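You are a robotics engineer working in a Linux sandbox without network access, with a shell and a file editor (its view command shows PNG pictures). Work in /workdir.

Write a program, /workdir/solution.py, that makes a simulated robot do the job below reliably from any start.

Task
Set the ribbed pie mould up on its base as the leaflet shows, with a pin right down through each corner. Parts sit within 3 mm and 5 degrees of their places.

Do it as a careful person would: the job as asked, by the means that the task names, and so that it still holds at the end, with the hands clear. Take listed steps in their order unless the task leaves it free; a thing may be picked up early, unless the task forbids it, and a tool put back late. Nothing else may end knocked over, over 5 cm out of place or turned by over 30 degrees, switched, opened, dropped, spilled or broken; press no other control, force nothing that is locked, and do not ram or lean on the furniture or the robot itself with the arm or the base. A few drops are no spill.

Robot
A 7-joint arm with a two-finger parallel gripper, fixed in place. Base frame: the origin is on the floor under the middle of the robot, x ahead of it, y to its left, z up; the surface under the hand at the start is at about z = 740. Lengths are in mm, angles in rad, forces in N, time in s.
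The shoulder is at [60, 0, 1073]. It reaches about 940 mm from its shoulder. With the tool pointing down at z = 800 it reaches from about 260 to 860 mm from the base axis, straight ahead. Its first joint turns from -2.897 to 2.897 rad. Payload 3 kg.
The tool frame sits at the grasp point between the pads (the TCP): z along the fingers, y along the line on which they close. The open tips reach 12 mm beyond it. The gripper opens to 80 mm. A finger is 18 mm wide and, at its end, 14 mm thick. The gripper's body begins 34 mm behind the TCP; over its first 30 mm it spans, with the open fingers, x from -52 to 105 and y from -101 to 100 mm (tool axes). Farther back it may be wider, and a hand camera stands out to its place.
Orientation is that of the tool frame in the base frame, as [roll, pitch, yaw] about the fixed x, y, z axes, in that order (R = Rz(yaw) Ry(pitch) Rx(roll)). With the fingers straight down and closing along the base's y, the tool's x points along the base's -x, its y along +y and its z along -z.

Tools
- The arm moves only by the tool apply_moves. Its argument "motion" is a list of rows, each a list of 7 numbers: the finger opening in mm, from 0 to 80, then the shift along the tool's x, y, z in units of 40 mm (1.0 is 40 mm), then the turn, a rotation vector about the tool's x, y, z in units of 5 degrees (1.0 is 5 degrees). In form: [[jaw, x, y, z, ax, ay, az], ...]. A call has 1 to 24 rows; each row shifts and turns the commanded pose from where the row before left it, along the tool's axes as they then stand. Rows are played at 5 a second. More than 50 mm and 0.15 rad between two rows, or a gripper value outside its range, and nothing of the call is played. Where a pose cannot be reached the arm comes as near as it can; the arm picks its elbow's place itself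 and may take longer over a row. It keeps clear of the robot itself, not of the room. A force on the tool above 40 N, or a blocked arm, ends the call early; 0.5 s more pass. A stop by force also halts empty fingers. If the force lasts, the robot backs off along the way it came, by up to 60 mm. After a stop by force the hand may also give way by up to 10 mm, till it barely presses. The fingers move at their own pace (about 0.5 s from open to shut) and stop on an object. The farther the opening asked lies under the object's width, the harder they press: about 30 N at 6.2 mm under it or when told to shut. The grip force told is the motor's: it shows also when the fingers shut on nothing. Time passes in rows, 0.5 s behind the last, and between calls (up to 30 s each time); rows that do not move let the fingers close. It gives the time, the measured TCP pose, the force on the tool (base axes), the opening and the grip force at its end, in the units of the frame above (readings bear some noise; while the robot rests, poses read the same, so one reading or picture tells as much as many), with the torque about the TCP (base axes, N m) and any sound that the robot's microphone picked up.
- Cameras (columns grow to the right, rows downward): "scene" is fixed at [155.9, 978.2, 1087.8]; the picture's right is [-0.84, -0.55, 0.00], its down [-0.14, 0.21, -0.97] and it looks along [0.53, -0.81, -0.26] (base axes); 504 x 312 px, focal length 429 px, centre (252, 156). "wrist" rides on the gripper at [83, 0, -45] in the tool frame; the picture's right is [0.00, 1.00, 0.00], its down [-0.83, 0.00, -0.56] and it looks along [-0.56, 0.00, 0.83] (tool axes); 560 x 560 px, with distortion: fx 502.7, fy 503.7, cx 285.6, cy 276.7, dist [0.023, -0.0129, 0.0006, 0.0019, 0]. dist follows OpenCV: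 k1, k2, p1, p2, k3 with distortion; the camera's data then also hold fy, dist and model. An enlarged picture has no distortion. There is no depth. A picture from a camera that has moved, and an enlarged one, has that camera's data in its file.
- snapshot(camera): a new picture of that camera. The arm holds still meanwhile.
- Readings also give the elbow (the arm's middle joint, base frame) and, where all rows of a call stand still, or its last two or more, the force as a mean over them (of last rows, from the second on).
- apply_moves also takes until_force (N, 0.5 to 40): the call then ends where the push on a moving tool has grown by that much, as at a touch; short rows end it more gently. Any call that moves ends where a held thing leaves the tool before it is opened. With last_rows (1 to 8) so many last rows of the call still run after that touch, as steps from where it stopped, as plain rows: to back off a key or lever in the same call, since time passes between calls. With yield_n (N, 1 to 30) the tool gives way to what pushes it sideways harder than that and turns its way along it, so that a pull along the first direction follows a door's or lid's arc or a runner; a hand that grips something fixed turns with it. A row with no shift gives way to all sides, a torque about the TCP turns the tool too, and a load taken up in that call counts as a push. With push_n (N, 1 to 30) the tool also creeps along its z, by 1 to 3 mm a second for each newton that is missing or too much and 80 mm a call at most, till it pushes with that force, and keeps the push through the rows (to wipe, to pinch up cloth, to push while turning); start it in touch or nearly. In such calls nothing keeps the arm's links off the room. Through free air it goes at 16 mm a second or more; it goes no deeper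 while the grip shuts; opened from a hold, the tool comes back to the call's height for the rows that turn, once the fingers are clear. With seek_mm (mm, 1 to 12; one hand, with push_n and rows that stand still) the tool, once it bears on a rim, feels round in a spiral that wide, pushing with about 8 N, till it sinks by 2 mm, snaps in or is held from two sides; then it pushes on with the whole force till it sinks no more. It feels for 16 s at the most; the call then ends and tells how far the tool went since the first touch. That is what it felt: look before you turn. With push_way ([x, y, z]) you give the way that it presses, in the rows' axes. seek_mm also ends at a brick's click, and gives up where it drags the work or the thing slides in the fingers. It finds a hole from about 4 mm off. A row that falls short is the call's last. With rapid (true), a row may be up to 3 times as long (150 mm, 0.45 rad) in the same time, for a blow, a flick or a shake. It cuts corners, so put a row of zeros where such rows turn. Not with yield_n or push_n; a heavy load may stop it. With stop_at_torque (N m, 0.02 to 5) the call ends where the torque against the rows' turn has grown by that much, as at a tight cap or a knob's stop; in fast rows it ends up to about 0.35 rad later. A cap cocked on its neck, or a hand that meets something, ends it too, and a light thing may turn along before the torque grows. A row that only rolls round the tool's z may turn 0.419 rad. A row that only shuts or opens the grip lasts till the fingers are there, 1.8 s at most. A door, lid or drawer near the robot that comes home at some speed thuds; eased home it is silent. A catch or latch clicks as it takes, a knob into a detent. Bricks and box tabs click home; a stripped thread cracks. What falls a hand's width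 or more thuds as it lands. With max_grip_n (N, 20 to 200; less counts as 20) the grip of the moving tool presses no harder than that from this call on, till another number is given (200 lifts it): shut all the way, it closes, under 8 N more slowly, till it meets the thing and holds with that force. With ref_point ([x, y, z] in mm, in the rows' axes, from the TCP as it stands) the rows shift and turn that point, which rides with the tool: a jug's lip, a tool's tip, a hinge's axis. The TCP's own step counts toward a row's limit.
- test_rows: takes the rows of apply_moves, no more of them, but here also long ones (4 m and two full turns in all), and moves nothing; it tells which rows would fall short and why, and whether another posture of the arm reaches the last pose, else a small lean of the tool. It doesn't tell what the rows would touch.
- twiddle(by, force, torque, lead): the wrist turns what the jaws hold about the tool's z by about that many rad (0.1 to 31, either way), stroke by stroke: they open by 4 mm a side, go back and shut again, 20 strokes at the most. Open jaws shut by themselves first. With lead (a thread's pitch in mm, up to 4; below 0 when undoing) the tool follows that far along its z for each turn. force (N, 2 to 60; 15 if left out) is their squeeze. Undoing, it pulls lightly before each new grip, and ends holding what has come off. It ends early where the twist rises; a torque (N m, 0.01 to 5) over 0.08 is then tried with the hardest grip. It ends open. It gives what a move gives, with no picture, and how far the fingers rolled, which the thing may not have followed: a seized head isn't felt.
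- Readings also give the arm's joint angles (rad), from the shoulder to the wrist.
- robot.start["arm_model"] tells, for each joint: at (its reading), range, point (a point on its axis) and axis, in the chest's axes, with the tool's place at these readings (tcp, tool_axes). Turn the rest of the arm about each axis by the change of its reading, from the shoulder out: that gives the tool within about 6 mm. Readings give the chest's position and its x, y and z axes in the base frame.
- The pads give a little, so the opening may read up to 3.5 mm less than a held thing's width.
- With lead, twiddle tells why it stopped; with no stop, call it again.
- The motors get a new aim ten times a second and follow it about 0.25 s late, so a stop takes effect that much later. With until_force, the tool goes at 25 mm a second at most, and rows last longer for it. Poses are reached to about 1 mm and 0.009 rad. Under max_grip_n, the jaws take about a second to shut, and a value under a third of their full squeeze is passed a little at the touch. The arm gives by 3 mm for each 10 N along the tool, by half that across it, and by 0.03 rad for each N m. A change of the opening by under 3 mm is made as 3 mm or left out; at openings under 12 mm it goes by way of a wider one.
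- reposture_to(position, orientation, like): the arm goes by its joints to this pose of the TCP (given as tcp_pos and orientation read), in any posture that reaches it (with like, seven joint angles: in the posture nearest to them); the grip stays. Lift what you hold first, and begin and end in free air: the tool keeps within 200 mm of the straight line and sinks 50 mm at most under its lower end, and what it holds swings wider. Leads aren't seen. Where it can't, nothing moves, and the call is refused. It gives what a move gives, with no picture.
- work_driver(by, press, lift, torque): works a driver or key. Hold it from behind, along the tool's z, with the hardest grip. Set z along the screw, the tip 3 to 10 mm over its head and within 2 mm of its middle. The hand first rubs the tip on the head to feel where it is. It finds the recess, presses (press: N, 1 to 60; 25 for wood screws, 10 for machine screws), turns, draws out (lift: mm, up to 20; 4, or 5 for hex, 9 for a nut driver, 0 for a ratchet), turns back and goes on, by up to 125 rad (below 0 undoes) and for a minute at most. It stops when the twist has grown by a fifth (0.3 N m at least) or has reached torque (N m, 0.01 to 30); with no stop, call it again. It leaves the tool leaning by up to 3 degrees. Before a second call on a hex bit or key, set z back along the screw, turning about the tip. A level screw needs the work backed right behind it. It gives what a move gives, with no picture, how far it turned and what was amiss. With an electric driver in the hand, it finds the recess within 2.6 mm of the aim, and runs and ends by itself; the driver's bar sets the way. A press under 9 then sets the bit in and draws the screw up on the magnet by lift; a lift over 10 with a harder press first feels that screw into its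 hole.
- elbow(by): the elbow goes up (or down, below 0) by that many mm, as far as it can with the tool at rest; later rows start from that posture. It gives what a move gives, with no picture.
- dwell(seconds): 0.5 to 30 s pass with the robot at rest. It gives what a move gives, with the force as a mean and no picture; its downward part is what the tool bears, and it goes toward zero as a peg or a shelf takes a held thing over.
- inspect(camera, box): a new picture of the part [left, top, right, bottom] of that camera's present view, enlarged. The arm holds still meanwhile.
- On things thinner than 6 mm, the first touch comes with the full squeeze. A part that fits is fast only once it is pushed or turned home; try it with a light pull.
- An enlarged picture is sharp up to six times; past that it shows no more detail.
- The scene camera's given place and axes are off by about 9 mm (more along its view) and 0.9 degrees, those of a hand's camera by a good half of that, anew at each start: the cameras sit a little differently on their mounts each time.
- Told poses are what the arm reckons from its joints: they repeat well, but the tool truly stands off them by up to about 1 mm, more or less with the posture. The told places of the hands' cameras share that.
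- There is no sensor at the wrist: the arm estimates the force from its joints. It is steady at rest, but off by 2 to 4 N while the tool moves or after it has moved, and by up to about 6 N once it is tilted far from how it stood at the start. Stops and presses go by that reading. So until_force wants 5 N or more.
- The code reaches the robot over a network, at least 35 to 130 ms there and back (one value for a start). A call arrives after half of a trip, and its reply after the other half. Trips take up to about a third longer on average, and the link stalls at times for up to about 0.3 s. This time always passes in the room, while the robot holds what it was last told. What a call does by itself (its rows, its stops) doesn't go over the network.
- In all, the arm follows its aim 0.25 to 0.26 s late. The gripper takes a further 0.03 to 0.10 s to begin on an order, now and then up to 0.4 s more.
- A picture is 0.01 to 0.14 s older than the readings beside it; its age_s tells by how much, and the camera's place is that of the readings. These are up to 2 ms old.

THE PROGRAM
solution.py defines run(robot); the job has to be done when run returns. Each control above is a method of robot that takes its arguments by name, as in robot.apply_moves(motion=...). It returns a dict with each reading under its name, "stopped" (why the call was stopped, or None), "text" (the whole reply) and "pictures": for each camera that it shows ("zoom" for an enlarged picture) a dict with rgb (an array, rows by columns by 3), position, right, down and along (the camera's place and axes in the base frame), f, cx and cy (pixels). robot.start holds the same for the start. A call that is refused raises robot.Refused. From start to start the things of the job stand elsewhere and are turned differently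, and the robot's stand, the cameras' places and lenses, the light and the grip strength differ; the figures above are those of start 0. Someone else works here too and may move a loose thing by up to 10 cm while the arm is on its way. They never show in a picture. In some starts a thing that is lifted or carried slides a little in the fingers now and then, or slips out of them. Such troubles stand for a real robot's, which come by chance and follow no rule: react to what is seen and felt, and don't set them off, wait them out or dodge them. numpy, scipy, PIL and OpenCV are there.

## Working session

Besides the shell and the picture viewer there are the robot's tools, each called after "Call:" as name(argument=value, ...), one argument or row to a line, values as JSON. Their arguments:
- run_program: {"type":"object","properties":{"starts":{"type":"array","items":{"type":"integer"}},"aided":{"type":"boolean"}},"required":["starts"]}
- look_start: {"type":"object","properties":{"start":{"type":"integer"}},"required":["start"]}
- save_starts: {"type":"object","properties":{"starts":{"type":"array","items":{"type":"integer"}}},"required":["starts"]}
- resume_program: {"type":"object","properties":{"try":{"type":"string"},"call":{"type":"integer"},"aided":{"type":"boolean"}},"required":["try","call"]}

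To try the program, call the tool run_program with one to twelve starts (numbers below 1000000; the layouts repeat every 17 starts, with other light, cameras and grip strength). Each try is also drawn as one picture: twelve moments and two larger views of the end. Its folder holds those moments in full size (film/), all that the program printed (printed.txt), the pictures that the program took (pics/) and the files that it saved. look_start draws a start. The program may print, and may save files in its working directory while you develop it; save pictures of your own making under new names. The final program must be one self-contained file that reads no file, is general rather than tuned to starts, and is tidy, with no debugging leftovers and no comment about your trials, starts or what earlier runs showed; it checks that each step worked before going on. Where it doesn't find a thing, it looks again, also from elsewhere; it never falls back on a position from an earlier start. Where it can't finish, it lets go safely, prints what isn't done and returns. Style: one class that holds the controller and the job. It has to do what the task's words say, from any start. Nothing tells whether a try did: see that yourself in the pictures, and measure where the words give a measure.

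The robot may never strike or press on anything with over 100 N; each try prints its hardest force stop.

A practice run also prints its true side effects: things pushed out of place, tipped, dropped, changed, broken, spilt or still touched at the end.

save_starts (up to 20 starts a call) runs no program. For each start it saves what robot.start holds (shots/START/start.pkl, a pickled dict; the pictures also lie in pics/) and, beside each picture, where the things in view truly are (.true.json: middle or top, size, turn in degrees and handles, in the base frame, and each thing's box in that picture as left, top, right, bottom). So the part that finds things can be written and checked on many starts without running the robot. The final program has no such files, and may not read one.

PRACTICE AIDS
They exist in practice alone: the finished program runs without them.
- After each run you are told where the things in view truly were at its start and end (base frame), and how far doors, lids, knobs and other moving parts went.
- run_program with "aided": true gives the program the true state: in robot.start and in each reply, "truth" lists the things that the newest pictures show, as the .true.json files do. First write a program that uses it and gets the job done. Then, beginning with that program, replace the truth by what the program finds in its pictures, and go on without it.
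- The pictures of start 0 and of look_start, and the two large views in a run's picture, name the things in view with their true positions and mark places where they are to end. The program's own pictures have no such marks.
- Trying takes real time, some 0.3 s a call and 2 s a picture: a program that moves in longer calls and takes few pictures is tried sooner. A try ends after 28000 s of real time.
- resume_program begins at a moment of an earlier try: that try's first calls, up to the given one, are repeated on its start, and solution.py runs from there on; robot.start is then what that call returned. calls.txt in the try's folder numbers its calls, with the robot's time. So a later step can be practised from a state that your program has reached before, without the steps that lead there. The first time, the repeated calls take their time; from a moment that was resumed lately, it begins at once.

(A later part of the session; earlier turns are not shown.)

```bash
cd /workdir; n=$(grep -n -m1 "^! put_pin" runs/025_start1/trace.txt | cut -d: -f1); sed -n "$((n-62)),$((n+70))p" runs/025_start1/trace.txt | grep -v "settle<settle" | cut -c1-170; grep "seat \[" runs/025_start6/trace.txt | tail -8
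```

```text
  #150 t273.1 travel<reach rows 15 [840.7, 37.0, 914.6] F [-0.9, 0.3, 0.6] op 25.0 q [-0.0, 1.0, 0.2, 1.0, -0.2, 1.2, -1.7]  
  look v47 #151
   fit track_holder v47 box_outline sup 0.68 n 108 d [-0.35, 0.82, 0.18] [0.0, 0.0, 0.08] eff 0.2
  #152 t276.3 glide<take rows 5 [839.8, 36.4, 853.6] F [-0.7, -0.6, 1.1] op 25.0 q [-0.0, 1.0, 0.2, 1.0, -0.2, 1.1, -1.7]  
  look v48 #153
   fit track_holder v48 box_outline sup 0.90 n 73 d [-0.4, -0.63, 0.72] [0.0, 0.0, 0.13] eff 1.1
  #154 t278.2 glide<take rows 3 [840.2, 35.7, 826.4] F [-0.8, -1.0, -0.1] op 25.0 q [-0.0, 1.1, 0.2, 1.0, -0.2, 1.1, -1.7]  
  look v49 #155
   fit track_holder v49 box_outline sup 0.97 n 43 d [0.17, 0.24, -0.12] [0.0, 0.0, -0.02] eff 0.0
   settled [[0.11, -0.25, 1.0]]
  #156 t279.7 jaws<take rows 3 [840.1, 35.6, 826.8] F [-0.5, -1.0, 1.5] op 4.5 q [-0.0, 1.1, 0.2, 1.0, -0.2, 1.1, -1.7]  
  #157 t281.1 glide<take rows 4 [839.7, 35.7, 862.0] F [-0.1, -0.3, -0.6] op 4.5 q [-0.0, 1.0, 0.2, 1.0, -0.2, 1.1, -1.7]  
  #158 t282.3 glide<take rows 3 [839.5, 37.1, 930.7] F [-1.0, 0.1, -2.1] op 4.5 q [-0.0, 0.9, 0.2, 1.0, -0.2, 1.2, -1.7]  
> put_pin
> hover 
  #159 t285.6 travel<reach rows 13 [684.1, 384.0, 925.8] F [-0.5, 0.5, -0.7] op 4.5 q [0.5, 0.7, 0.0, 1.4, -0.0, 1.0, 0.1]  
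  look v50 #160
   inhand truth-est [0.8, 0.7, 0.7] tilt 0 yaw 0.5
   fit measure_held v50 pin_outline sup 0.58 n 81 d [0.02, 0.25, -0.01] [-0.13, -0.06, 0.0] eff 0.1
   fit track_base v50 mould_outline sup 0.84 n 374 d [-0.16, -0.34, -0.27] [0.0, 0.0, -0.0] eff 0.2
   fit track_base v50 box_outline sup 0.98 n 21 d [-0.0, 0.12, 0.0] [0.0, 0.0, -0.1] eff 0.0
  #161 t287.6 glide<put_pin rows 3 [685.3, 383.1, 897.5] F [0.9, -0.6, 1.6] op 4.5 q [0.5, 0.8, 0.0, 1.4, -0.0, 1.0, 0.1]  
  look v51 #162
   inhand truth-est [0.6, 0.0, 0.4] tilt 0 yaw -0.5
   fit measure_held v51 pin_outline sup 0.69 n 81 d [0.45, -0.17, -7.49] [-0.2, -3.1, 0.0] eff 8.7
   fit track_base v51 mould_outline sup 0.80 n 340 d [0.26, -0.11, -0.04] [0.0, 0.0, 0.05] eff 0.0
   fit track_base v51 box_outline sup 0.95 n 22 d [-0.12, 0.14, -0.01] [0.0, 0.0, -0.06] eff 0.0
   fit put_pin v51 mouth_outline sup 0.78 n 90 d [0.6, 0.24, 0.03] [0.0, 0.0, -0.0] eff 0.2
   settled [[-0.26, 0.08, -0.28]]
   height 66.52 xy [-0.05, 0.33]
  #164 t291.2 glide<rise rows 20 [685.6, 385.5, 885.6] F [-0.9, -0.9, 1.9] op 4.5 q [0.5, 0.8, 0.0, 1.3, -0.0, 1.1, 0.1] STOP stopped in row 8: the force on the tool chan
   height 55.02 xy [0.68, 0.98]
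  #165 t292.2 glide<rise rows 2 [685.5, 384.6, 900.4] F [-0.8, -0.4, -0.9] op 4.5 q [0.5, 0.8, 0.0, 1.3, -0.0, 1.1, 0.1]  
  #166 t293.0 glide<put_pin rows 1 [685.4, 384.4, 905.5] F [-1.2, -0.6, -1.7] op 4.5 q [0.5, 0.8, 0.0, 1.3, -0.0, 1.1, 0.1]  
  look v52 #167
   inhand truth-est [-1.3, 0.0, 7.4] tilt 4 yaw -0.0
   fit measure_held v52 pin_outline sup 0.85 n 81 d [0.41, -0.09, -11.61] [-0.09, -2.74, -0.0] eff 6.7
   fit track_base v52 mould_outline sup 0.80 n 356 d [-0.1, 0.03, -0.04] [0.0, 0.0, 0.09] eff 0.0
   fit track_base v52 box_outline sup 0.97 n 25 d [-0.01, 0.1, 0.0] [0.0, 0.0, -0.07] eff 0.0
   fit put_pin v52 mouth_outline sup 0.72 n 85 d [-0.07, -0.05, -0.0] [0.0, 0.0, -0.0] eff 0.0
   settled [[0.15, 0.05, -0.38]]
   height 66.42 xy [0.09, 0.25]
  #170 t298.3 glide<rise rows 20 [686.1, 385.4, 885.4] F [-0.8, 0.5, 1.9] op 4.5 q [0.5, 0.9, 0.0, 1.2, -0.0, 1.2, 0.1] STOP stopped in row 10: the force on the tool chan
   height 47.52 xy [0.85, 0.45]
  #171 t299.5 glide<rise rows 3 [685.6, 384.2, 907.5] F [-1.0, 0.8, -1.2] op 4.5 q [0.5, 0.8, 0.0, 1.2, -0.0, 1.2, 0.1]  
  #172 t300.3 glide<put_pin rows 1 [685.9, 384.9, 912.6] F [-1.8, -0.1, -1.2] op 4.5 q [0.5, 0.8, 0.0, 1.2, -0.0, 1.2, 0.1]  
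  look v53 #173
   inhand truth-est [-2.8, 1.5, 15.1] tilt 6 yaw 0.2
   fit measure_held v53 pin_outline sup 0.74 n 81 d [0.13, -0.05, 0.05] [0.14, -0.66, 0.0] eff 0.4
   fit track_base v53 mould_outline sup 0.82 n 382 d [-0.12, -0.31, 0.16] [0.0, 0.0, 0.07] eff 0.1
   fit track_base v53 box_outline sup 1.00 n 25 d [-0.12, 0.3, -0.0] [0.0, 0.0, -0.18] eff 0.1
   fit put_pin v53 mouth_outline sup 0.77 n 96 d [0.05, 0.04, 0.01] [0.0, 0.0, -0.0] eff 0.0
   settled [[-0.09, -0.06, -0.2]]
   height 66.6 xy [0.02, 0.15]
  #176 t304.8 glide<rise rows 20 [685.6, 384.5, 885.4] F [-1.4, -0.6, 0.9] op 4.5 q [0.5, 0.9, 0.0, 1.2, -0.0, 1.2, 0.1] STOP stopped in row 6: the force on the tool chan
   height 59.2 xy [0.16, -0.03]
  #177 t305.8 glide<rise rows 2 [685.5, 384.3, 896.2] F [-0.5, -0.3, -1.9] op 4.5 q [0.5, 0.9, 0.0, 1.2, -0.0, 1.2, 0.1]  
! put_pin: the pin did not go down through the corner
> regroup
> check
  #178 t309.9 travel<look_from rows 17 [638.2, 280.9, 985.6] F [0.0, 1.9, -0.8] op 4.5 q [0.3, 0.4, 0.2, 1.8, -0.4, 1.0, -1.3]  
  look v54 #179
   inhand truth-est [-2.3, 1.0, 3.5] tilt 14 yaw -0.5
   fit track_base v54 mould_outline sup 0.83 n 827 d [0.7, 0.17, 0.46] [0.0, 0.0, 0.12] eff 0.5
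   fit track_base v54 box_outline sup 0.77 n 82 d [-0.08, 0.01, -0.1] [0.0, 0.0, 0.03] eff 0.0
   fit seated v54 wall_outline sup 0.84 n 43 d [0.0, 1.61, 0.01] [-0.04, 0.01, -0.25] eff 0.3
   fit seated v54 wall_outline sup 0.55 n 42 d [0.14, 0.35, -0.01] [-0.02, 0.02, 0.39] eff 0.4
   fit seated v54 wall_outline sup 0.64 n 356 d [-0.06, -0.22, 0.08] [0.01, 0.01, -0.52] eff 0.5
   fit seated v54 wall_outline sup 0.51 n 314 d [0.54, 0.1, 0.19] [0.0, 0.01, 0.06] eff 0.7
  seat [-1.61, 0.0, 0.01] -0.25 tilt [-0.03, 0.01]
  seat [-0.35, 0.14, -0.01] 0.39 tilt [-0.02, 0.02]
  seat [-0.06, -0.22, 0.08] -0.52 tilt [0.01, -0.01]
  seat [0.54, 0.1, 0.19] 0.06 tilt [0.01, -0.0]
   fit seated v54 ring_outline sup 0.09 n 62 d [0.21, -0.27, -0.14] [0.0, 0.0, 80.39] eff 0.1
   fit seated v54 ring_outline sup 0.00 n 62 d [0.0, -0.0, 0.0] [0.0, 0.0, 0.0] eff 0.0
   fit seated v54 ring_outline sup 0.01 n 62 d [0.0, -0.02, -0.01] [0.0, 0.0, 0.07] eff 0.0
   fit seated v54 ring_outline sup 0.00 n 62 d [0.0, 0.0, 0.0] [0.0, 0.0, 0.0] eff 0.0
  loose [('pin', [830.0, 80.0, 822.0]), ('pin', [820.0, 124.0, 822.0]), ('pin', [810.0, 168.0, 822.0])] fallen [] leaflet True
> put_pin
> hover 
  #180 t314.5 travel<reach rows 16 [552.7, 243.8, 928.3] F [-1.3, -0.3, -0.4] op 4.5 q [0.4, 0.2, 0.1, 2.1, -0.0, 0.9, 0.0]  
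  look v55 #181
   inhand truth-est [-2.9, 0.8, 3.7] tilt 7 yaw -0.1
   fit measure_held v55 pin_outline sup 0.63 n 81 d [-0.1, -0.23, -14.05] [-0.54, 0.63, -0.0] eff 0.7
   fit track_base v55 mould_outline sup 0.82 n 587 d [-0.3, -0.05, 0.24] [0.0, 0.0, -0.01] eff 0.1
   fit track_base v55 box_outline sup 1.00 n 74 d [0.28, -0.08, -0.16] [0.0, 0.0, -0.03] eff 0.2
  #182 t315.9 glide<put_pin rows 2 [552.3, 242.9, 916.1] F [-0.7, -0.8, 1.7] op 4.5 q [0.4, 0.3, 0.1, 2.1, -0.0, 0.8, 0.0]  
  look v56 #183
   inhand truth-est [-3.3, 1.0, 17.1] tilt 6 yaw 0.2
   fit measure_held v56 pin_outline sup 0.79 n 81 d [0.1, 0.08, -15.92] [0.01, -0.62, -0.0] eff 0.4
   fit track_base v56 mould_outline sup 0.83 n 504 d [-0.09, -0.16, 0.11] [0.0, 0.0, 0.06] eff 0.0
   fit track_base v56 box_outline sup 1.00 n 75 d [0.33, -0.11, -0.19] [0.0, 0.0, -0.07] eff 0.2
   fit put_pin v56 mouth_outline sup 0.77 n 87 d [-0.32, 0.56, 0.01] [0.0, 0.0, 0.0] eff 0.2
   settled [[-0.22, -0.07, -0.48]]
   height 66.32 xy [-0.24, 0.1]
  #186 t323.2 glide<rise rows 20 [552.4, 244.6, 850.9] F [-1.9, 1.1, 2.0] op 4.5 q [0.4, 0.4, 0.1, 2.1, -0.1, 0.7, 0.1]  
   height 8.53 xy [0.5, 0.77]
  #187 t327.0 glide<rise rows 16 [552.3, 243.9, 834.4] F [-1.5, 0.8, 1.0] op 4.5 q [0.4, 0.4, 0.1, 2.1, -0.1, 0.7, 0.1]  
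   height -7.97 xy [0.07, 0.17]
  #188 t327.8 glide<rise rows 1 [552.4, 244.0, 835.7] F [-1.6, 0.4, 0.1] op 4.5 q [0.4, 0.4, 0.1, 2.1, -0.1, 0.7, 0.1]  
> release
  #189 t329.2 jaws<release rows 3 [552.4, 244.0, 835.6] F [-1.2, 0.6, 0.0] op 16.3 q [0.4, 0.4, 0.1, 2.1, -0.1, 0.7, 0.1]  
  #190 t330.4 glide<rise rows 3 [552.3, 244.1, 865.3] F [-1.2, 0.2, -1.5] op 16.3 q [0.4, 0.4, 0.1, 2.1, -0.0, 0.8, 0.1]  
  #191 t331.4 glide<rise rows 2 [552.2, 243.4, 915.6] F [-1.1, 0.0, -0.6] op 16.3 q [0.4, 0.3, 0.1, 2.1, -0.0, 0.9, 0.0]  
> check
  #192 t335.3 travel<look_from rows 16 [640.5, 282.2, 986.1] F [-2.7, -1.4, -0.1] op 80.0 q [0.3, 0.4, 0.2, 1.8, -0.4, 1.1, -1.3]  
  TRUTH brass ring pin [539.0, 243.0, 786.0] -153.0 22
  look v57 #193
   fit track_base v57 mould_outline sup 0.71 n 765 d [-0.34, 0.08, -0.22] [0.0, 0.0, 0.02] eff 0.1
   fit track_base v57 box_outline sup 0.90 n 82 d [0.11, 0.02, 0.06] [0.0, 0.0, -0.07] eff 0.0
   fit seated v57 wall_outline sup 0.71 n 41 d [-0.0, 1.25, -0.0] [-0.0, 0.0, -0.06] eff 0.0
   fit seated v57 wall_outline sup 0.48 n 42 d [0.03, -0.45, 0.02] [0.04, 0.01, 0.26] eff 0.3
   fit seated v57 wall_outline sup 0.59 n 294 d [1.85, -0.62, 0.03] [0.08, 0.04, 0.03] eff 3.9
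   fit seated v57 wall_outline sup 0.54 n 320 d [0.23, 0.01, 0.07] [0.01, 0.01, 0.13] eff 0.1
   fit seated v57 ring_outline sup 0.37 n 62 d [0.58, -0.39, -0.23] [0.0, 0.0, 141.06] eff 0.2
  #194 t337.8 travel<look_from rows 3 [661.0, 234.3, 970.9] F [0.1, -0.3, 0.7] op 80.0 q [0.2, 0.4, 0.2, 1.8, -0.1, 0.9, -1.6]  
  look v58 #195
   fit track_base v58 mould_outline sup 0.74 n 758 d [-0.04, -0.06, 0.77] [0.0, 0.0, -0.0] eff 1.2
   fit track_base v58 box_outline sup 0.94 n 72 d [-0.13, 0.04, -0.25] [0.0, 0.0, -0.04] eff 0.3
   fit seated v58 ring_outline sup 0.55 n 62 d [2.4, 2.23, 1.1] [0.0, 0.0, 5.04] eff 4.5
  #196 t339.9 travel<look_from rows 5 [619.4, 324.5, 990.0] F [-1.1, -0.4, -0.5] op 80.0 q [0.5, 0.4, 0.2, 1.7, -0.6, 1.2, -1.1]  
  look v59 #197
   fit track_base v59 mould_outline sup 0.85 n 843 d [-0.02, 0.01, -0.17] [0.0, 0.0, 0.07] eff 0.1
   fit track_base v59 box_outline sup 0.92 n 125 d [-0.29, -0.06, 0.01] [0.0, 0.0, 0.01] eff 0.0
   fit seated v59 ring_outline sup 0.22 n 62 d [0.77, 0.6, -0.28] [0.0, 0.0, 138.01] eff 0.5
! check: not all parts sit where they were put
  seat [-0.25, 0.18, 0.0] 0.65 tilt [-0.01, -0.03]
  seat [0.64, -0.27, 0.03] 0.17 tilt [0.05, -0.0]
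  seat [0.73, -0.84, 0.01] -0.22 tilt [0.02, -0.07]
  seat [0.22, 0.23, 0.14] 0.25 tilt [-0.01, -0.06]
  seat [1.48, -0.21, -0.18] -1.73 tilt [0.0, 0.0]
  seat [1.51, 0.03, -0.36] -0.64 tilt [0.0, 0.0]
  seat [2.39, 0.46, 0.3] -1.21 tilt [0.0, 0.0]
  seat [0.42, 1.26, -0.3] -0.01 tilt [0.0, 0.0]
```

```bash
cd /workdir && ls dev runs | head -100 && wc -l dev/p*.py && cat build.sh && cat dev/p1_geom.py
```

```text
dev:
cal0.npy
cal0.py
clean.py
collect.py
data.py
dims.py
dims2.py
explore_base.py
fing.py
lib.py
meas.py
mf.py
mont.py
mounts.pkl
names.py
p1_geom.py
p2_fit.py
p3_find.py
p4_plan.py
p5_job.py
p9_dev.py
sub.py
t1.py
t2.py
t3.py
t4.py
t5.py
t6.py
t7.py
t8.py
vis0.py
x1.py
x2.py
x3.py
x4.py

runs:
002_start0
003_start0
004_start0
005_start0
007_start0
008_start119
008_start120
008_start121
008_start122
008_start123
008_start124
008_start125
008_start126
008_start127
009_start128
009_start129
009_start130
009_start131
009_start132
009_start133
009_start134
009_start135
010_start0
011_start1
011_start2
011_start3
011_start4
011_start5
011_start6
011_start7
011_start8
012_start1
012_start10
012_start11
012_start12
012_start3
012_start5
012_start6
012_start9
013_start0
014_start0
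015_start0
016_start0
017_start0
018_start0
019_start0
020_start1
020_start10
020_start3
020_start6
021_start1
022_start3
023_start3
024_start1
024_start10
024_start3
024_start6
025_start1
025_start6
  228 dev/p1_geom.py
  274 dev/p2_fit.py
  231 dev/p3_find.py
  116 dev/p4_plan.py
  799 dev/p5_job.py
  111 dev/p9_dev.py
 1759 total
#!/bin/sh
# ./build.sh final | ./build.sh [drop settings, e.g. '(0.4, 2, "end side pin")']
cd /workdir; cat dev/p1_geom.py dev/p2_fit.py dev/p3_find.py dev/p4_plan.py dev/p5_job.py > dev/clean.py
if [ "$1" = final ]; then cp dev/clean.py solution.py; else cat dev/clean.py > solution.py; sed "s/@DROPS@/${1:-None}/" dev/p9_dev.py >> solution.py; fi
python -c "import ast;ast.parse(open('/workdir/solution.py').read())" && wc -l solution.py
"""Sets the ribbed pie mould up on its base: two ends, two sides, then a pin through each corner.

Everything is measured with the hand camera, by fitting the edges of the known parts to its
pictures.  Lengths are in mm and angles in rad; a pose is a 4 x 4 matrix in the base frame.
"""
from contextlib import suppress
from itertools import chain, product
from types import SimpleNamespace as Record

import cv2
import numpy as np
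from scipy.ndimage import gaussian_filter1d, map_coordinates
from scipy.optimize import least_squares
from scipy.spatial.transform import Rotation

DEG = np.pi / 180
EX, EY, EZ = np.eye(3)
TABLE_Z = 740.0
SHOULDER = np.array([60.0, 0.0, 1073.0])
HAND_BOXES = [((-52, -101, -64), (105, 101, -34)), ((-70, -105, -230), (125, 105, -64))]
HAND_CORNERS = np.array([corner for low, high in HAND_BOXES for corner in product(*zip(low, high))])
FINGER_HALF, FINGER_TIP = 9.25, 12.0

# The base: origin under its middle, x along it.  The walls stand in its groove.
BASE_HALF, BASE_TOP, GROOVE_FLOOR = (114.8, 59.8), 8.0, 3.0
CORNER_X, CORNER_Y = 90.0, 36.0
# A wall: origin under the middle of its foot, x along it, a hinge tube at each end.
TUBE_R, SINK_R, BORE_R, SINK_DEPTH = 6.5, 4.25, 3.0, 1.25
WALL_TOP, BEAD_Z, BEAD_R, FOOT_HALF, FOOT_TOP = 61.8, 59.85, 1.8, 5.85, 1.35
# A pin: origin in the middle of its ring, z up, the ring in the x-z plane.
RING_R, WIRE_R, SHAFT_R, PIN_LENGTH, CONE_LENGTH, TIP_R = 8.8, 2.2, 2.4, 77.0, 5.0, 0.8
# The pin holder: origin under its middle, x along its row of holes.
HOLDER_HALF, HOLDER_TOP, HOLDER_HOLES, RING_Z = (90.0, 25.0), 36.0, (-67.5, -22.5, 22.5, 67.5), 83.0
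# The leaflet: origin in the middle of its lower edge, z up the leaning sheet, y toward its back.
SHEET_HALF, SHEET_HEIGHT, SHEET_LEAN = 210.0, 297.0, 26.8 * DEG


def box(half_x, half_y, bottom, top, x=0.0):
    return np.array([x - half_x, -half_y, bottom]), np.array([x + half_x, half_y, top])


def wall_kind(name, rank, span, half, tube, offsets):
    """span is the distance of the tubes from the middle, half that of the plate's ends, tube their heights."""
    boxes = [box(half, BEAD_R, 0, WALL_TOP), box(half, FOOT_HALF, 0, FOOT_TOP)]
    return Record(name=name, rank=rank, span=span, half=half, tube=tube,
                  boxes=boxes + [box(TUBE_R, TUBE_R, *tube, x) for x in (-span, span)],
                  thickness=2 * BEAD_R, offsets=offsets, heights=(50, 56, 62),
                  pitches=(0, 6, 12, 18), rolls=(0, 5, 10, 15, 20, 26),
                  width=WALL_TOP, middle=WALL_TOP / 2, foot=WALL_TOP / 2, rest=6.3)


# Standing, a part is gripped across its thickness, at one of the offsets and heights, with one of the pitches and
# rolls (degrees).  Lying, it is gripped across its width at the z of its middle, which is then rest above the
# table and foot away from its lower end.
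END = wall_kind("end", 0, CORNER_Y, 28.7, (0.0, 29.5), (0, 10, -10))
SIDE = wall_kind("side", 1, CORNER_X, 82.9, (30.6, WALL_TOP), (30, 20, 40, 50))
PIN = Record(name="pin", rank=2, boxes=[box(RING_R + WIRE_R, WIRE_R, -11, 11), box(SHAFT_R, SHAFT_R, -PIN_LENGTH, -11)],
             thickness=2 * WIRE_R, offsets=(0, 3, -3), heights=(3,), pitches=(0, 6, 12, 18), rolls=(0, 3, 6),
             width=2 * (RING_R + WIRE_R), middle=0.0, foot=PIN_LENGTH, rest=WIRE_R)
BASE = Record(name="base", boxes=[box(*BASE_HALF, 0, GROOVE_FLOOR)])
HOLDER = Record(name="pin holder", boxes=[box(*HOLDER_HALF, 0, HOLDER_TOP)])
LEAFLET = Record(name="leaflet", boxes=[box(SHEET_HALF, 1, 0, SHEET_HEIGHT)])


# ---------------------------------------------------------------- poses

def pose(position=(0, 0, 0), turn=(0, 0, 0)):
    """The pose at this position, turned by this rotation vector."""
    T = np.eye(4)
    T[:3, :3], T[:3, 3] = Rotation.from_rotvec(turn).as_matrix(), position
    return T


def upright(position, yaw):
    return pose(position, (0, 0, yaw))


def lying(kind, position, yaw):
    """The pose of a part that lies flat with its middle at this position, its foot a right angle left of yaw."""
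    return upright(position, yaw) @ pose(turn=(np.pi / 2, 0, 0)) @ pose((0, 0, -kind.middle))


def middle_of(part):
    return apply(part.pose, (0, 0, part.kind.middle))


def lies(T):
    return T[2, 2] < 0.7


def inv(T):
    return np.linalg.inv(T)


def apply(T, points):
    return np.asarray(points, float) @ T[:3, :3].T + T[:3, 3]


def shifted(T, by):
    return pose(by) @ T


def turn_of(T):
    return Rotation.from_matrix(T[:3, :3]).as_rotvec()


def yaw_of(T):
    return np.arctan2(T[1, 0], T[0, 0])


def wrap(angle, period=2 * np.pi):
    return (angle + period / 2) % period - period / 2


def length(v):
    return np.linalg.norm(v, axis=-1)


def unit(v):
    return v / np.maximum(length(v), 1e-9)[..., None]


def level(angle):
    """The level unit vector in this direction."""
    return np.array([np.cos(angle), np.sin(angle), 0.0])


def hand(position, heading, pitch=0.0, roll=0.0):
    """The tool pointing down with its camera facing along heading; pitch turns the view downward."""
    return upright(position, heading) @ pose(turn=(0, np.pi, 0)) @ pose(turn=(roll, 0, 0)) @ pose(turn=(0, pitch, 0))


def lean_and_heading(T):
    """Splits a tool pose into its lean from straight down (a rotation vector) and its heading."""
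    axis = np.cross(-EZ, T[:3, 2])
    lean = unit(axis) * np.arctan2(length(axis), -T[2, 2])
    return lean, wrap(yaw_of(pose(turn=-lean) @ T) + np.pi)


# ---------------------------------------------------------------- camera

def camera_pose(picture):
    """The pose that is told for the camera of a picture."""
    axes = np.column_stack([picture["right"], picture["down"], picture["along"]])
    return pose(picture["position"], Rotation.from_matrix(axes).as_rotvec())


def view_of(picture, mount, camera, opening):
    """A picture with its lens and its pose (the told one, corrected by mount), and the hand as it stood."""
    told = camera_pose(picture)
    return Record(rgb=np.asarray(picture["rgb"], np.float32), told=told, pose=told @ mount,
                  tool=told @ mount @ inv(camera), opening=opening,
                  f=np.array([picture["f"], picture.get("fy", picture["f"])]),
                  c=np.array([picture["cx"], picture["cy"]]) - 0.5,
                  dist=np.asarray(picture.get("dist", np.zeros(5)), float))


def distort(view, q):
    k1, k2, p1, p2, k3 = view.dist
    x, y = np.moveaxis(np.clip(q, -1.2, 1.2), -1, 0)
    r2 = x * x + y * y
    gain = r2 * (k1 + r2 * (k2 + r2 * k3))
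    return q + np.stack([x * gain + 2 * p1 * x * y + p2 * (r2 + 2 * x * x),
                         y * gain + p1 * (r2 + 2 * y * y) + 2 * p2 * x * y], -1)


def project(view, points):
    q = (points - view.pose[:3, 3]) @ view.pose[:3, :3]
    return distort(view, q[..., :2] / np.maximum(q[..., 2:], 1e-3)) * view.f + view.c


def rays(view, pixels):
    seen = (np.asarray(pixels, float) - view.c) / view.f
    q = seen
    for _ in range(4):
        q = q + seen - distort(view, q)
    return unit(np.concatenate([q, np.ones_like(q[..., :1])], -1) @ view.pose[:3, :3].T)


def on_plane(view, pixels, z):
    """Where the rays of these pixels come down to the height z."""
    d, eye = rays(view, pixels), view.pose[:3, 3]
    return eye + d * ((z - eye[2]) / np.minimum(d[..., 2], -1e-3))[..., None]


def inside(view, pixels, margin=0):
    return np.all((pixels >= margin) & (pixels <= np.array(view.rgb.shape[1::-1]) - 1 - margin), -1)


def sample(image, pixels):
    """The image's channels at these pixels."""
    at = [pixels[..., 1], pixels[..., 0]]
    return np.stack([map_coordinates(image[..., k], at, order=1, mode="nearest") for k in range(image.shape[2])], -1)


def behind_box(eye, points, low, high):
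    """Which of the points the box hides from the eye."""
    d = points - eye
    d = np.where(np.abs(d) < 1e-9, 1e-9, d)
    a, b = (np.asarray(low) - eye) / d, (np.asarray(high) - eye) / d
    enter, leave = np.minimum(a, b).max(-1), np.maximum(a, b).min(-1)
    return (enter < leave) & (enter < 1) & (leave > 0)


def finger_boxes(opening):
    """The fingers as boxes (low corner, high corner) in the tool frame."""
    y = opening / 2
    parts = [((-10, y, -8), (10, y + 15, 12)), ((-12, y, -20), (12, y + 22, -8)), ((-13, y, -40), (13, y + 28, -20))]
    return parts + [((lo[0], -hi[1], lo[2]), (hi[0], -lo[1], hi[2])) for lo, hi in parts]


def behind_fingers(view, points):
    to_tool = inv(view.tool)
    eye, points = apply(to_tool, view.pose[:3, 3]), apply(to_tool, points)
    hidden = np.zeros(points.shape[:-1], bool)
    for low, high in finger_boxes(view.opening):
        hidden |= behind_box(eye, points, np.array(low) - (1.5, 0.3, 1.5), np.array(high) + (1.5, 0.3, 1.5))
    return hidden


def behind_things(things, view, points):
    """Which of the points these things hide in the view."""
    hidden = np.zeros(points.shape[:-1], bool)
    for thing in things:
        eye, local = apply(inv(thing.pose), view.pose[:3, 3]), apply(inv(thing.pose), points)
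        for low, high in thing.kind.boxes:
            hidden |= behind_box(eye, local, low - 0.7, high + 0.7)
    return hidden
```

```bash
cd /workdir && cat dev/p2_fit.py
```

```text
# ---------------------------------------------------------------- outlines of the parts
# An outline is a function of the eye's place in the part's frame.  It gives the edges seen from there
# as rows of [point, tangent, way toward the brighter side (zero where that is not known)].

def line(a, b, count, brighter=(0, 0, 0)):
    a, b = np.asarray(a, float), np.asarray(b, float)
    points = a + np.linspace(0, 1, count)[:, None] * (b - a)
    return np.stack(np.broadcast_arrays(points, unit(b - a), np.asarray(brighter, float)), 1)


def circle(centre, radius, count, brighter_outside=0):
    angle = np.arange(count) * 2 * np.pi / count
    out = np.stack([np.cos(angle), np.sin(angle), 0 * angle], 1)
    return np.stack([centre + radius * out, np.cross(EZ, out), brighter_outside * out], 1)


def rod(eye, a, b, radius, count, brighter_outside=0, end_radius=None):
    """The two flanks of a round rod from a to b."""
    a, b = np.asarray(a, float), np.asarray(b, float)
    axis = unit(b - a)
    toward = eye - a - axis * ((eye - a) @ axis)
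    sine = min(radius / length(toward), 0.9)
    flanks = [sine * unit(toward) + s * np.sqrt(1 - sine ** 2) * np.cross(axis, unit(toward)) for s in (-1, 1)]
    end_radius = radius if end_radius is None else end_radius
    return np.concatenate([line(a + radius * n, b + end_radius * n, count, brighter_outside * n) for n in flanks])


def behind_tube(eye, points, x, heights):
    """Which of the points the upright tube at (x, 0) hides from the eye."""
    d, start = eye - points, points[:, :2] - (x, 0)
    a, b = (d[:, :2] ** 2).sum(1) + 1e-9, (start * d[:, :2]).sum(1)
    root = b * b - a * ((start ** 2).sum(1) - (TUBE_R - 0.2) ** 2)
    enter, leave = [(-b + s * np.sqrt(np.maximum(root, 0))) / a for s in (-1, 1)]
    levels = (np.array(heights)[:, None] - points[:, 2]) / (d[:, 2] + 1e-9)
    return (root > 0) & (np.maximum(np.maximum(enter, levels.min(0)), 1e-3) < np.minimum(leave, levels.max(0)))


def behind_plate(kind, eye, points):
    """Which of a wall's own points its plate, bead and foot hide from the eye."""
    cores = (0.7, 0, BEAD_Z), (BEAD_R - 0.6, BEAD_Z - 1.2, BEAD_Z + 1.2), (FOOT_HALF - 0.3, 0, 0.8)
    return np.any([behind_box(eye, points, *box(kind.half - 0.3, *core)) for core in cores], 0)


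def box_outline(half, top, brighter_outside):
    def outline(eye):
        edges = []
        for across, along, reach, run in ((EX, EY, half[0], half[1] - 3), (EY, EX, half[1], half[0] - 3)):
            for out in (across, -across):
                middle = out * reach + EZ * (0 if eye @ out > reach else top)
                edges.append(line(middle - along * run, middle + along * run, int(run / 2), brighter_outside * out))
        return np.concatenate(edges)
    return outline


base_outline = box_outline(BASE_HALF, BASE_TOP, 1)


def mouth_outline(eye, centre=(0, 0, 0), count=32):
    """The top of a tube: its rim, its countersink and its dark bore."""
    centre = np.asarray(centre, float)
    bore = circle(centre - SINK_DEPTH * EZ, BORE_R, count, 1)
    sight = eye - bore[:, 0]
    through = bore[:, 0] + sight * SINK_DEPTH / sight[:, 2:] - centre
    return np.concatenate([circle(centre, TUBE_R, count), circle(centre, SINK_R, count),
                           bore[length(through) < SINK_R - 0.3]])


def wall_outline(kind, sunk=0.0):
    """A wall's edges, without those in its lowest sunk mm."""
    def outline(eye):
        count, run = int(kind.half / 1.5), kind.half - 1
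        edges = np.concatenate(
            [rod(eye, (-run, 0, BEAD_Z), (run, 0, BEAD_Z), BEAD_R, count)]
            + [line((-run, y, FOOT_TOP), (run, y, FOOT_TOP), count) for y in (-FOOT_HALF, FOOT_HALF)]
            + [line((x, -5, FOOT_TOP), (x, 5, FOOT_TOP), 6) for x in (-kind.half, kind.half)])
        low, high = kind.tube
        tubes = []
        for x in (-kind.span, kind.span):
            edges = edges[~behind_tube(eye, edges[:, 0], x, kind.tube)]
            hem = circle(np.array([x, 0, low]), TUBE_R, 32)
            hem = hem[(unit(eye - hem[:, 0]) * (hem[:, 0] - (x, 0, low))).sum(1) > 0.3]
            tubes += [mouth_outline(eye, (x, 0, high)), hem, rod(eye, (x, 0, low + 1), (x, 0, high - 1), TUBE_R, 12)]
        edges = np.concatenate([edges] + tubes)
        return edges[~behind_plate(kind, eye, edges[:, 0]) & (edges[:, 0, 2] >= sunk)]
    return outline


def flat_outline(kind):
    """The edges of a wall that lies with its y up."""
    def outline(eye):
        count, run, (low, high) = int(kind.half / 2.5), kind.half - 1, kind.tube
        free = (high + 2, BEAD_Z - 2) if low == 0 else (2, low - 2)
        edges = [rod(eye, (-run, 0, BEAD_Z), (run, 0, BEAD_Z), BEAD_R, count),
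                 line((-run, FOOT_HALF, FOOT_TOP / 2), (run, FOOT_HALF, FOOT_TOP / 2), 2 * count)]
        for s in (-1, 1):
            edges += [line((s * kind.half, 0, free[0]), (s * kind.half, 0, free[1]), 12),
                      rod(eye, (s * kind.span, 0, low + 1), (s * kind.span, 0, high - 1), TUBE_R, 12)]
            edges += [circle(np.array([s * kind.span, 0, z]), TUBE_R, 16)[1:8] for z in kind.tube]
        return np.concatenate(edges)
    return outline


def mould_outline(parts):
    """The base with the walls among these parts, whose poses are given in its frame."""
    def outline(eye):
        view = Record(pose=pose(eye))
        edges = base_outline(eye)
        pieces = [edges[~behind_things(parts, view, edges[:, 0])]]
        for part in parts:
            if part.kind is not PIN:
                edges = wall_outline(part.kind, BASE_TOP)(apply(inv(part.pose), eye)) @ part.pose[:3, :3].T
                edges[:, 0] += part.pose[:3, 3]
                pieces.append(edges[~behind_things([p for p in parts if p is not part], view, edges[:, 0])])
        return np.concatenate(pieces)
    return outline


def finger_outline(opening):
    """The edges of the fingertips and of the seams behind the pads, in the tool frame."""
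    y = opening / 2
    edges = np.concatenate([edge for s in (-1, 1) for edge in (
        line((8.6, s * (y + 9.43), -5), (8.6, s * (y + 9.43), 5), 10, s * EY),
        line((6.85, s * (y + 1.5), 11.47), (6.85, s * (y + 8.5), 11.47), 8, EZ))])
    return lambda eye: edges


def ring_outline(eye):
    """A pin's ring, seen more or less from its face."""
    angle = np.linspace(-60, 240, 31) * DEG
    out = np.stack([np.cos(angle), 0 * angle, np.sin(angle)], 1)
    tangent = np.cross(EY, out)
    flank = unit(np.cross(tangent, RING_R * out - eye))
    return np.concatenate([np.stack([RING_R * out + WIRE_R * n, tangent, -n], 1) for n in (flank, -flank)])


def shaft_outline(eye):
    """A pin's shaft and its point."""
    neck, tip = (CONE_LENGTH - PIN_LENGTH) * EZ, (TIP_R - PIN_LENGTH) * EZ
    across = unit(np.cross(EZ, eye - tip))
    out = unit(np.cross(across, eye - tip))
    return np.concatenate([rod(eye, -25 * EZ, neck + EZ, SHAFT_R, 30, -1), rod(eye, neck, tip, SHAFT_R, 8, -1, TIP_R),
                           line(tip + TIP_R * out - 0.2 * across, tip + TIP_R * out + 0.2 * across, 5, -out)])


def pin_outline(eye):
    return np.concatenate([shaft_outline(eye)] + [ring_outline(eye)] * bool(abs(unit(eye)[1]) > 0.35))


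# ---------------------------------------------------------------- fitting outlines to pictures

def tone(view):
    """The picture, smoothed, on a scale where equal steps mean about equal contrast."""
    if not hasattr(view, "tone"):
        view.tone = cv2.GaussianBlur(view.rgb, (0, 0), 0.6) / np.median(view.rgb.mean(2).clip(90, None))
    return view.tone


def find_edges(view, outline, T, reach, paint=tone, others=()):
    """Seeks each edge of the outline in the picture, up to reach mm to either side of where T puts it."""
    eye = view.pose[:3, 3]
    edges = outline(apply(inv(T), eye))
    points = apply(T, edges[:, 0])
    pixels = project(view, points)
    seen = inside(view, pixels, 3)
    if others is not None:
        seen &= ~behind_fingers(view, points) & ~behind_things(others, view, points)
    edges, points, pixels = edges[seen], points[seen], pixels[seen]
    if not len(points):
        return None
    normal = unit(project(view, points + 0.05 * edges[:, 1] @ T[:3, :3].T) - pixels) @ [[0, 1], [-1, 0]]
    polarity = np.sign(((project(view, points + 0.05 * edges[:, 2] @ T[:3, :3].T) - pixels) * normal).sum(1))
    scale = view.f[0] / ((points - eye) @ view.pose[:3, 2])
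    width = np.maximum(reach * scale, 1.5)
    step = max(0.33, width.max() / 40)
    offsets = np.arange(-np.ceil(width.max() / step) - 6, np.ceil(width.max() / step) + 7) * step
    profile = sample(paint(view), pixels[:, None] + normal[:, None] * offsets[:, None])
    slope = gaussian_filter1d(profile, 1.5, axis=1, order=1) / step
    strength = np.where(polarity[:, None] == 0, np.sqrt((slope ** 2).mean(2)), slope.mean(2) * polarity[:, None])
    before, here, after = strength[:, :-2], strength[:, 1:-1], strength[:, 2:]
    away = np.abs(offsets[1:-1]) / width[:, None]
    merit = np.where((here >= before) & (here > after) & (away <= 1), here * (1 - 0.6 * away ** 2), 0)
    at = np.arange(len(points)), merit.argmax(1)
    offset = offsets[1:-1][at[1]] + step * (before[at] - after[at]) / np.minimum(
        2 * (before[at] - 2 * here[at] + after[at]), -1e-9)
    weight = np.where(merit[at] > 0, np.clip((here[at] - 0.012) / 0.04, 0, 1), 0)
    pixels = pixels + normal * np.where(weight > 0, offset, 0)[:, None]
    tangent = normal @ [[0, 1], [-1, 0]]
    lengthwise = np.sqrt(((sample(paint(view), pixels + tangent) - sample(paint(view), pixels - tangent)) ** 2).mean(1))
    weight *= np.clip(2 - 2.5 * lengthwise / np.maximum(here[at], 1e-6) / 2, 0, 1)
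    return Record(view=view, points=edges[:, 0], pixels=pixels, normal=normal, weight=weight, scale=scale, width=width)


def misfit(found, T):
    return ((project(found.view, apply(T, found.points)) - found.pixels) * found.normal).sum(1)


def fit(views, outline, guess, spread, reaches, paint=tone, others=(), play=0.04):
    """Moves the outline from guess onto the edges in the pictures.

    spread tells how far it may be from guess, along and about its own axes; reaches gives the width
    of the search in each round; others are the things that may hide it besides the fingers (None:
    not even those); play is how many mm the edges may stray.  The result holds the pose, the
    square of its distance from guess in spreads (effort), the outline's points that are in view,
    how well each was found there (hits) and the mean of that (support).
    """
    spread = np.asarray(spread, float)
    free = np.flatnonzero(spread)
    change = np.zeros(6)

    def posed(x):
        return guess @ pose(x[:3], x[3:])

    for reach in reaches:
        found = [f for f in (find_edges(v, outline, posed(change), reach, paint, others) for v in views) if f]
        if not found:
            return Record(pose=guess, points=np.zeros((0, 3)), hits=np.zeros(0), support=0.0, effort=0.0)
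        weight, scale, width = (np.concatenate([getattr(f, k) for f in found]) for k in ("weight", "scale", "width"))
        noise = np.hypot(0.3 if paint is tone else 0.6, play * scale)

        def residual(x):
            return np.concatenate([misfit(f, posed(x)) for f in found])

        error = residual(change)
        slopes = np.stack([(residual(change + 1e-4 * np.eye(6)[k]) - error) / 1e-4 for k in free], 1)
        step = np.zeros(len(free))
        for tolerance in (1.0, 0.6, 0.35, 0.25, 0.25):
            miss = (error + slopes @ step) / np.maximum(tolerance * width, noise)
            trust = weight / (1 + miss ** 2) ** 2 / (3 * noise) ** 2
            certainty = slopes.T @ (slopes * trust[:, None]) + np.diag(spread[free] ** -2)
            step = -np.linalg.solve(certainty, slopes.T @ (trust * error) + change[free] / spread[free] ** 2)
        change[free] += step
    hits = weight * (np.abs(residual(change)) < 2 * noise)
    return Record(pose=posed(change), points=np.concatenate([f.points for f in found]), hits=hits,
                  support=hits.mean(), effort=((change[free] / spread[free]) ** 2).sum())


def best_fit(views, outline, guess, changes, *settings, enough=1.0, **options):
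    """Fits from guess and, unless that finds enough support, from these changes of it, which must do clearly better."""
    fits = [fit(views, outline, guess, *settings, **options)]
    if fits[0].support < enough:
        fits += [fit(views, outline, guess @ change, *settings, **options) for change in changes]
    return max(fits, key=lambda found: found.support - 0.03 * min(found.effort, 4) + 0.06 * (found is fits[0]))


def fit_mount(views, base):
    """Finds how the camera sits on the hand from views of the base and the fingers: (mount, base), or None."""
    def unpack(x):
        return pose(x[:3], x[3:6]), shifted(base, x[6:9]) @ upright((0, 0, 0), x[9])

    def residual(x):
        mount, T = unpack(x)
        for view in views:
            view.pose = view.told @ mount
        prior = np.r_[x[:3] / 20, x[3:6] / (2 * DEG), (T[2, 3] - TABLE_Z) / 1.5]
        return np.concatenate([misfit(f, T) * f.weight * 0.5 for f in on_base]
                              + [misfit(f, f.view.tool) * f.weight for f in on_fingers] + [prior])

    def edges(view, outline, guess, spread, reaches, others):
        own = fit([view], outline, guess, spread, reaches, others=others)
        return [find_edges(view, outline, own.pose, reaches[-1], others=others)] if own.support > 0.5 else []

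    x, on_fingers = np.zeros(10), []
    for doubt in (25, 8, 4):
        on_base = [f for view in views for f in edges(
            view, base_outline, unpack(x)[1], (doubt, doubt, 3, 0, 0, 0.02), (doubt, doubt / 2, doubt / 4, 1.5, 1.5), ())]
        if len(on_base) < 4:
            return None
        x = least_squares(residual, x, loss="soft_l1", f_scale=0.4, x_scale="jac").x
        residual(x)
        on_fingers = [f for view in views for f in edges(
            view, finger_outline(view.opening), view.tool, (4, 4, 4, 0.01, 0, 0.01), (4, 2.5, 1.2, 1), None)]
    return unpack(x) if len(on_fingers) > 2 and np.percentile(np.abs(residual(x)), 75) < 0.6 else None
```

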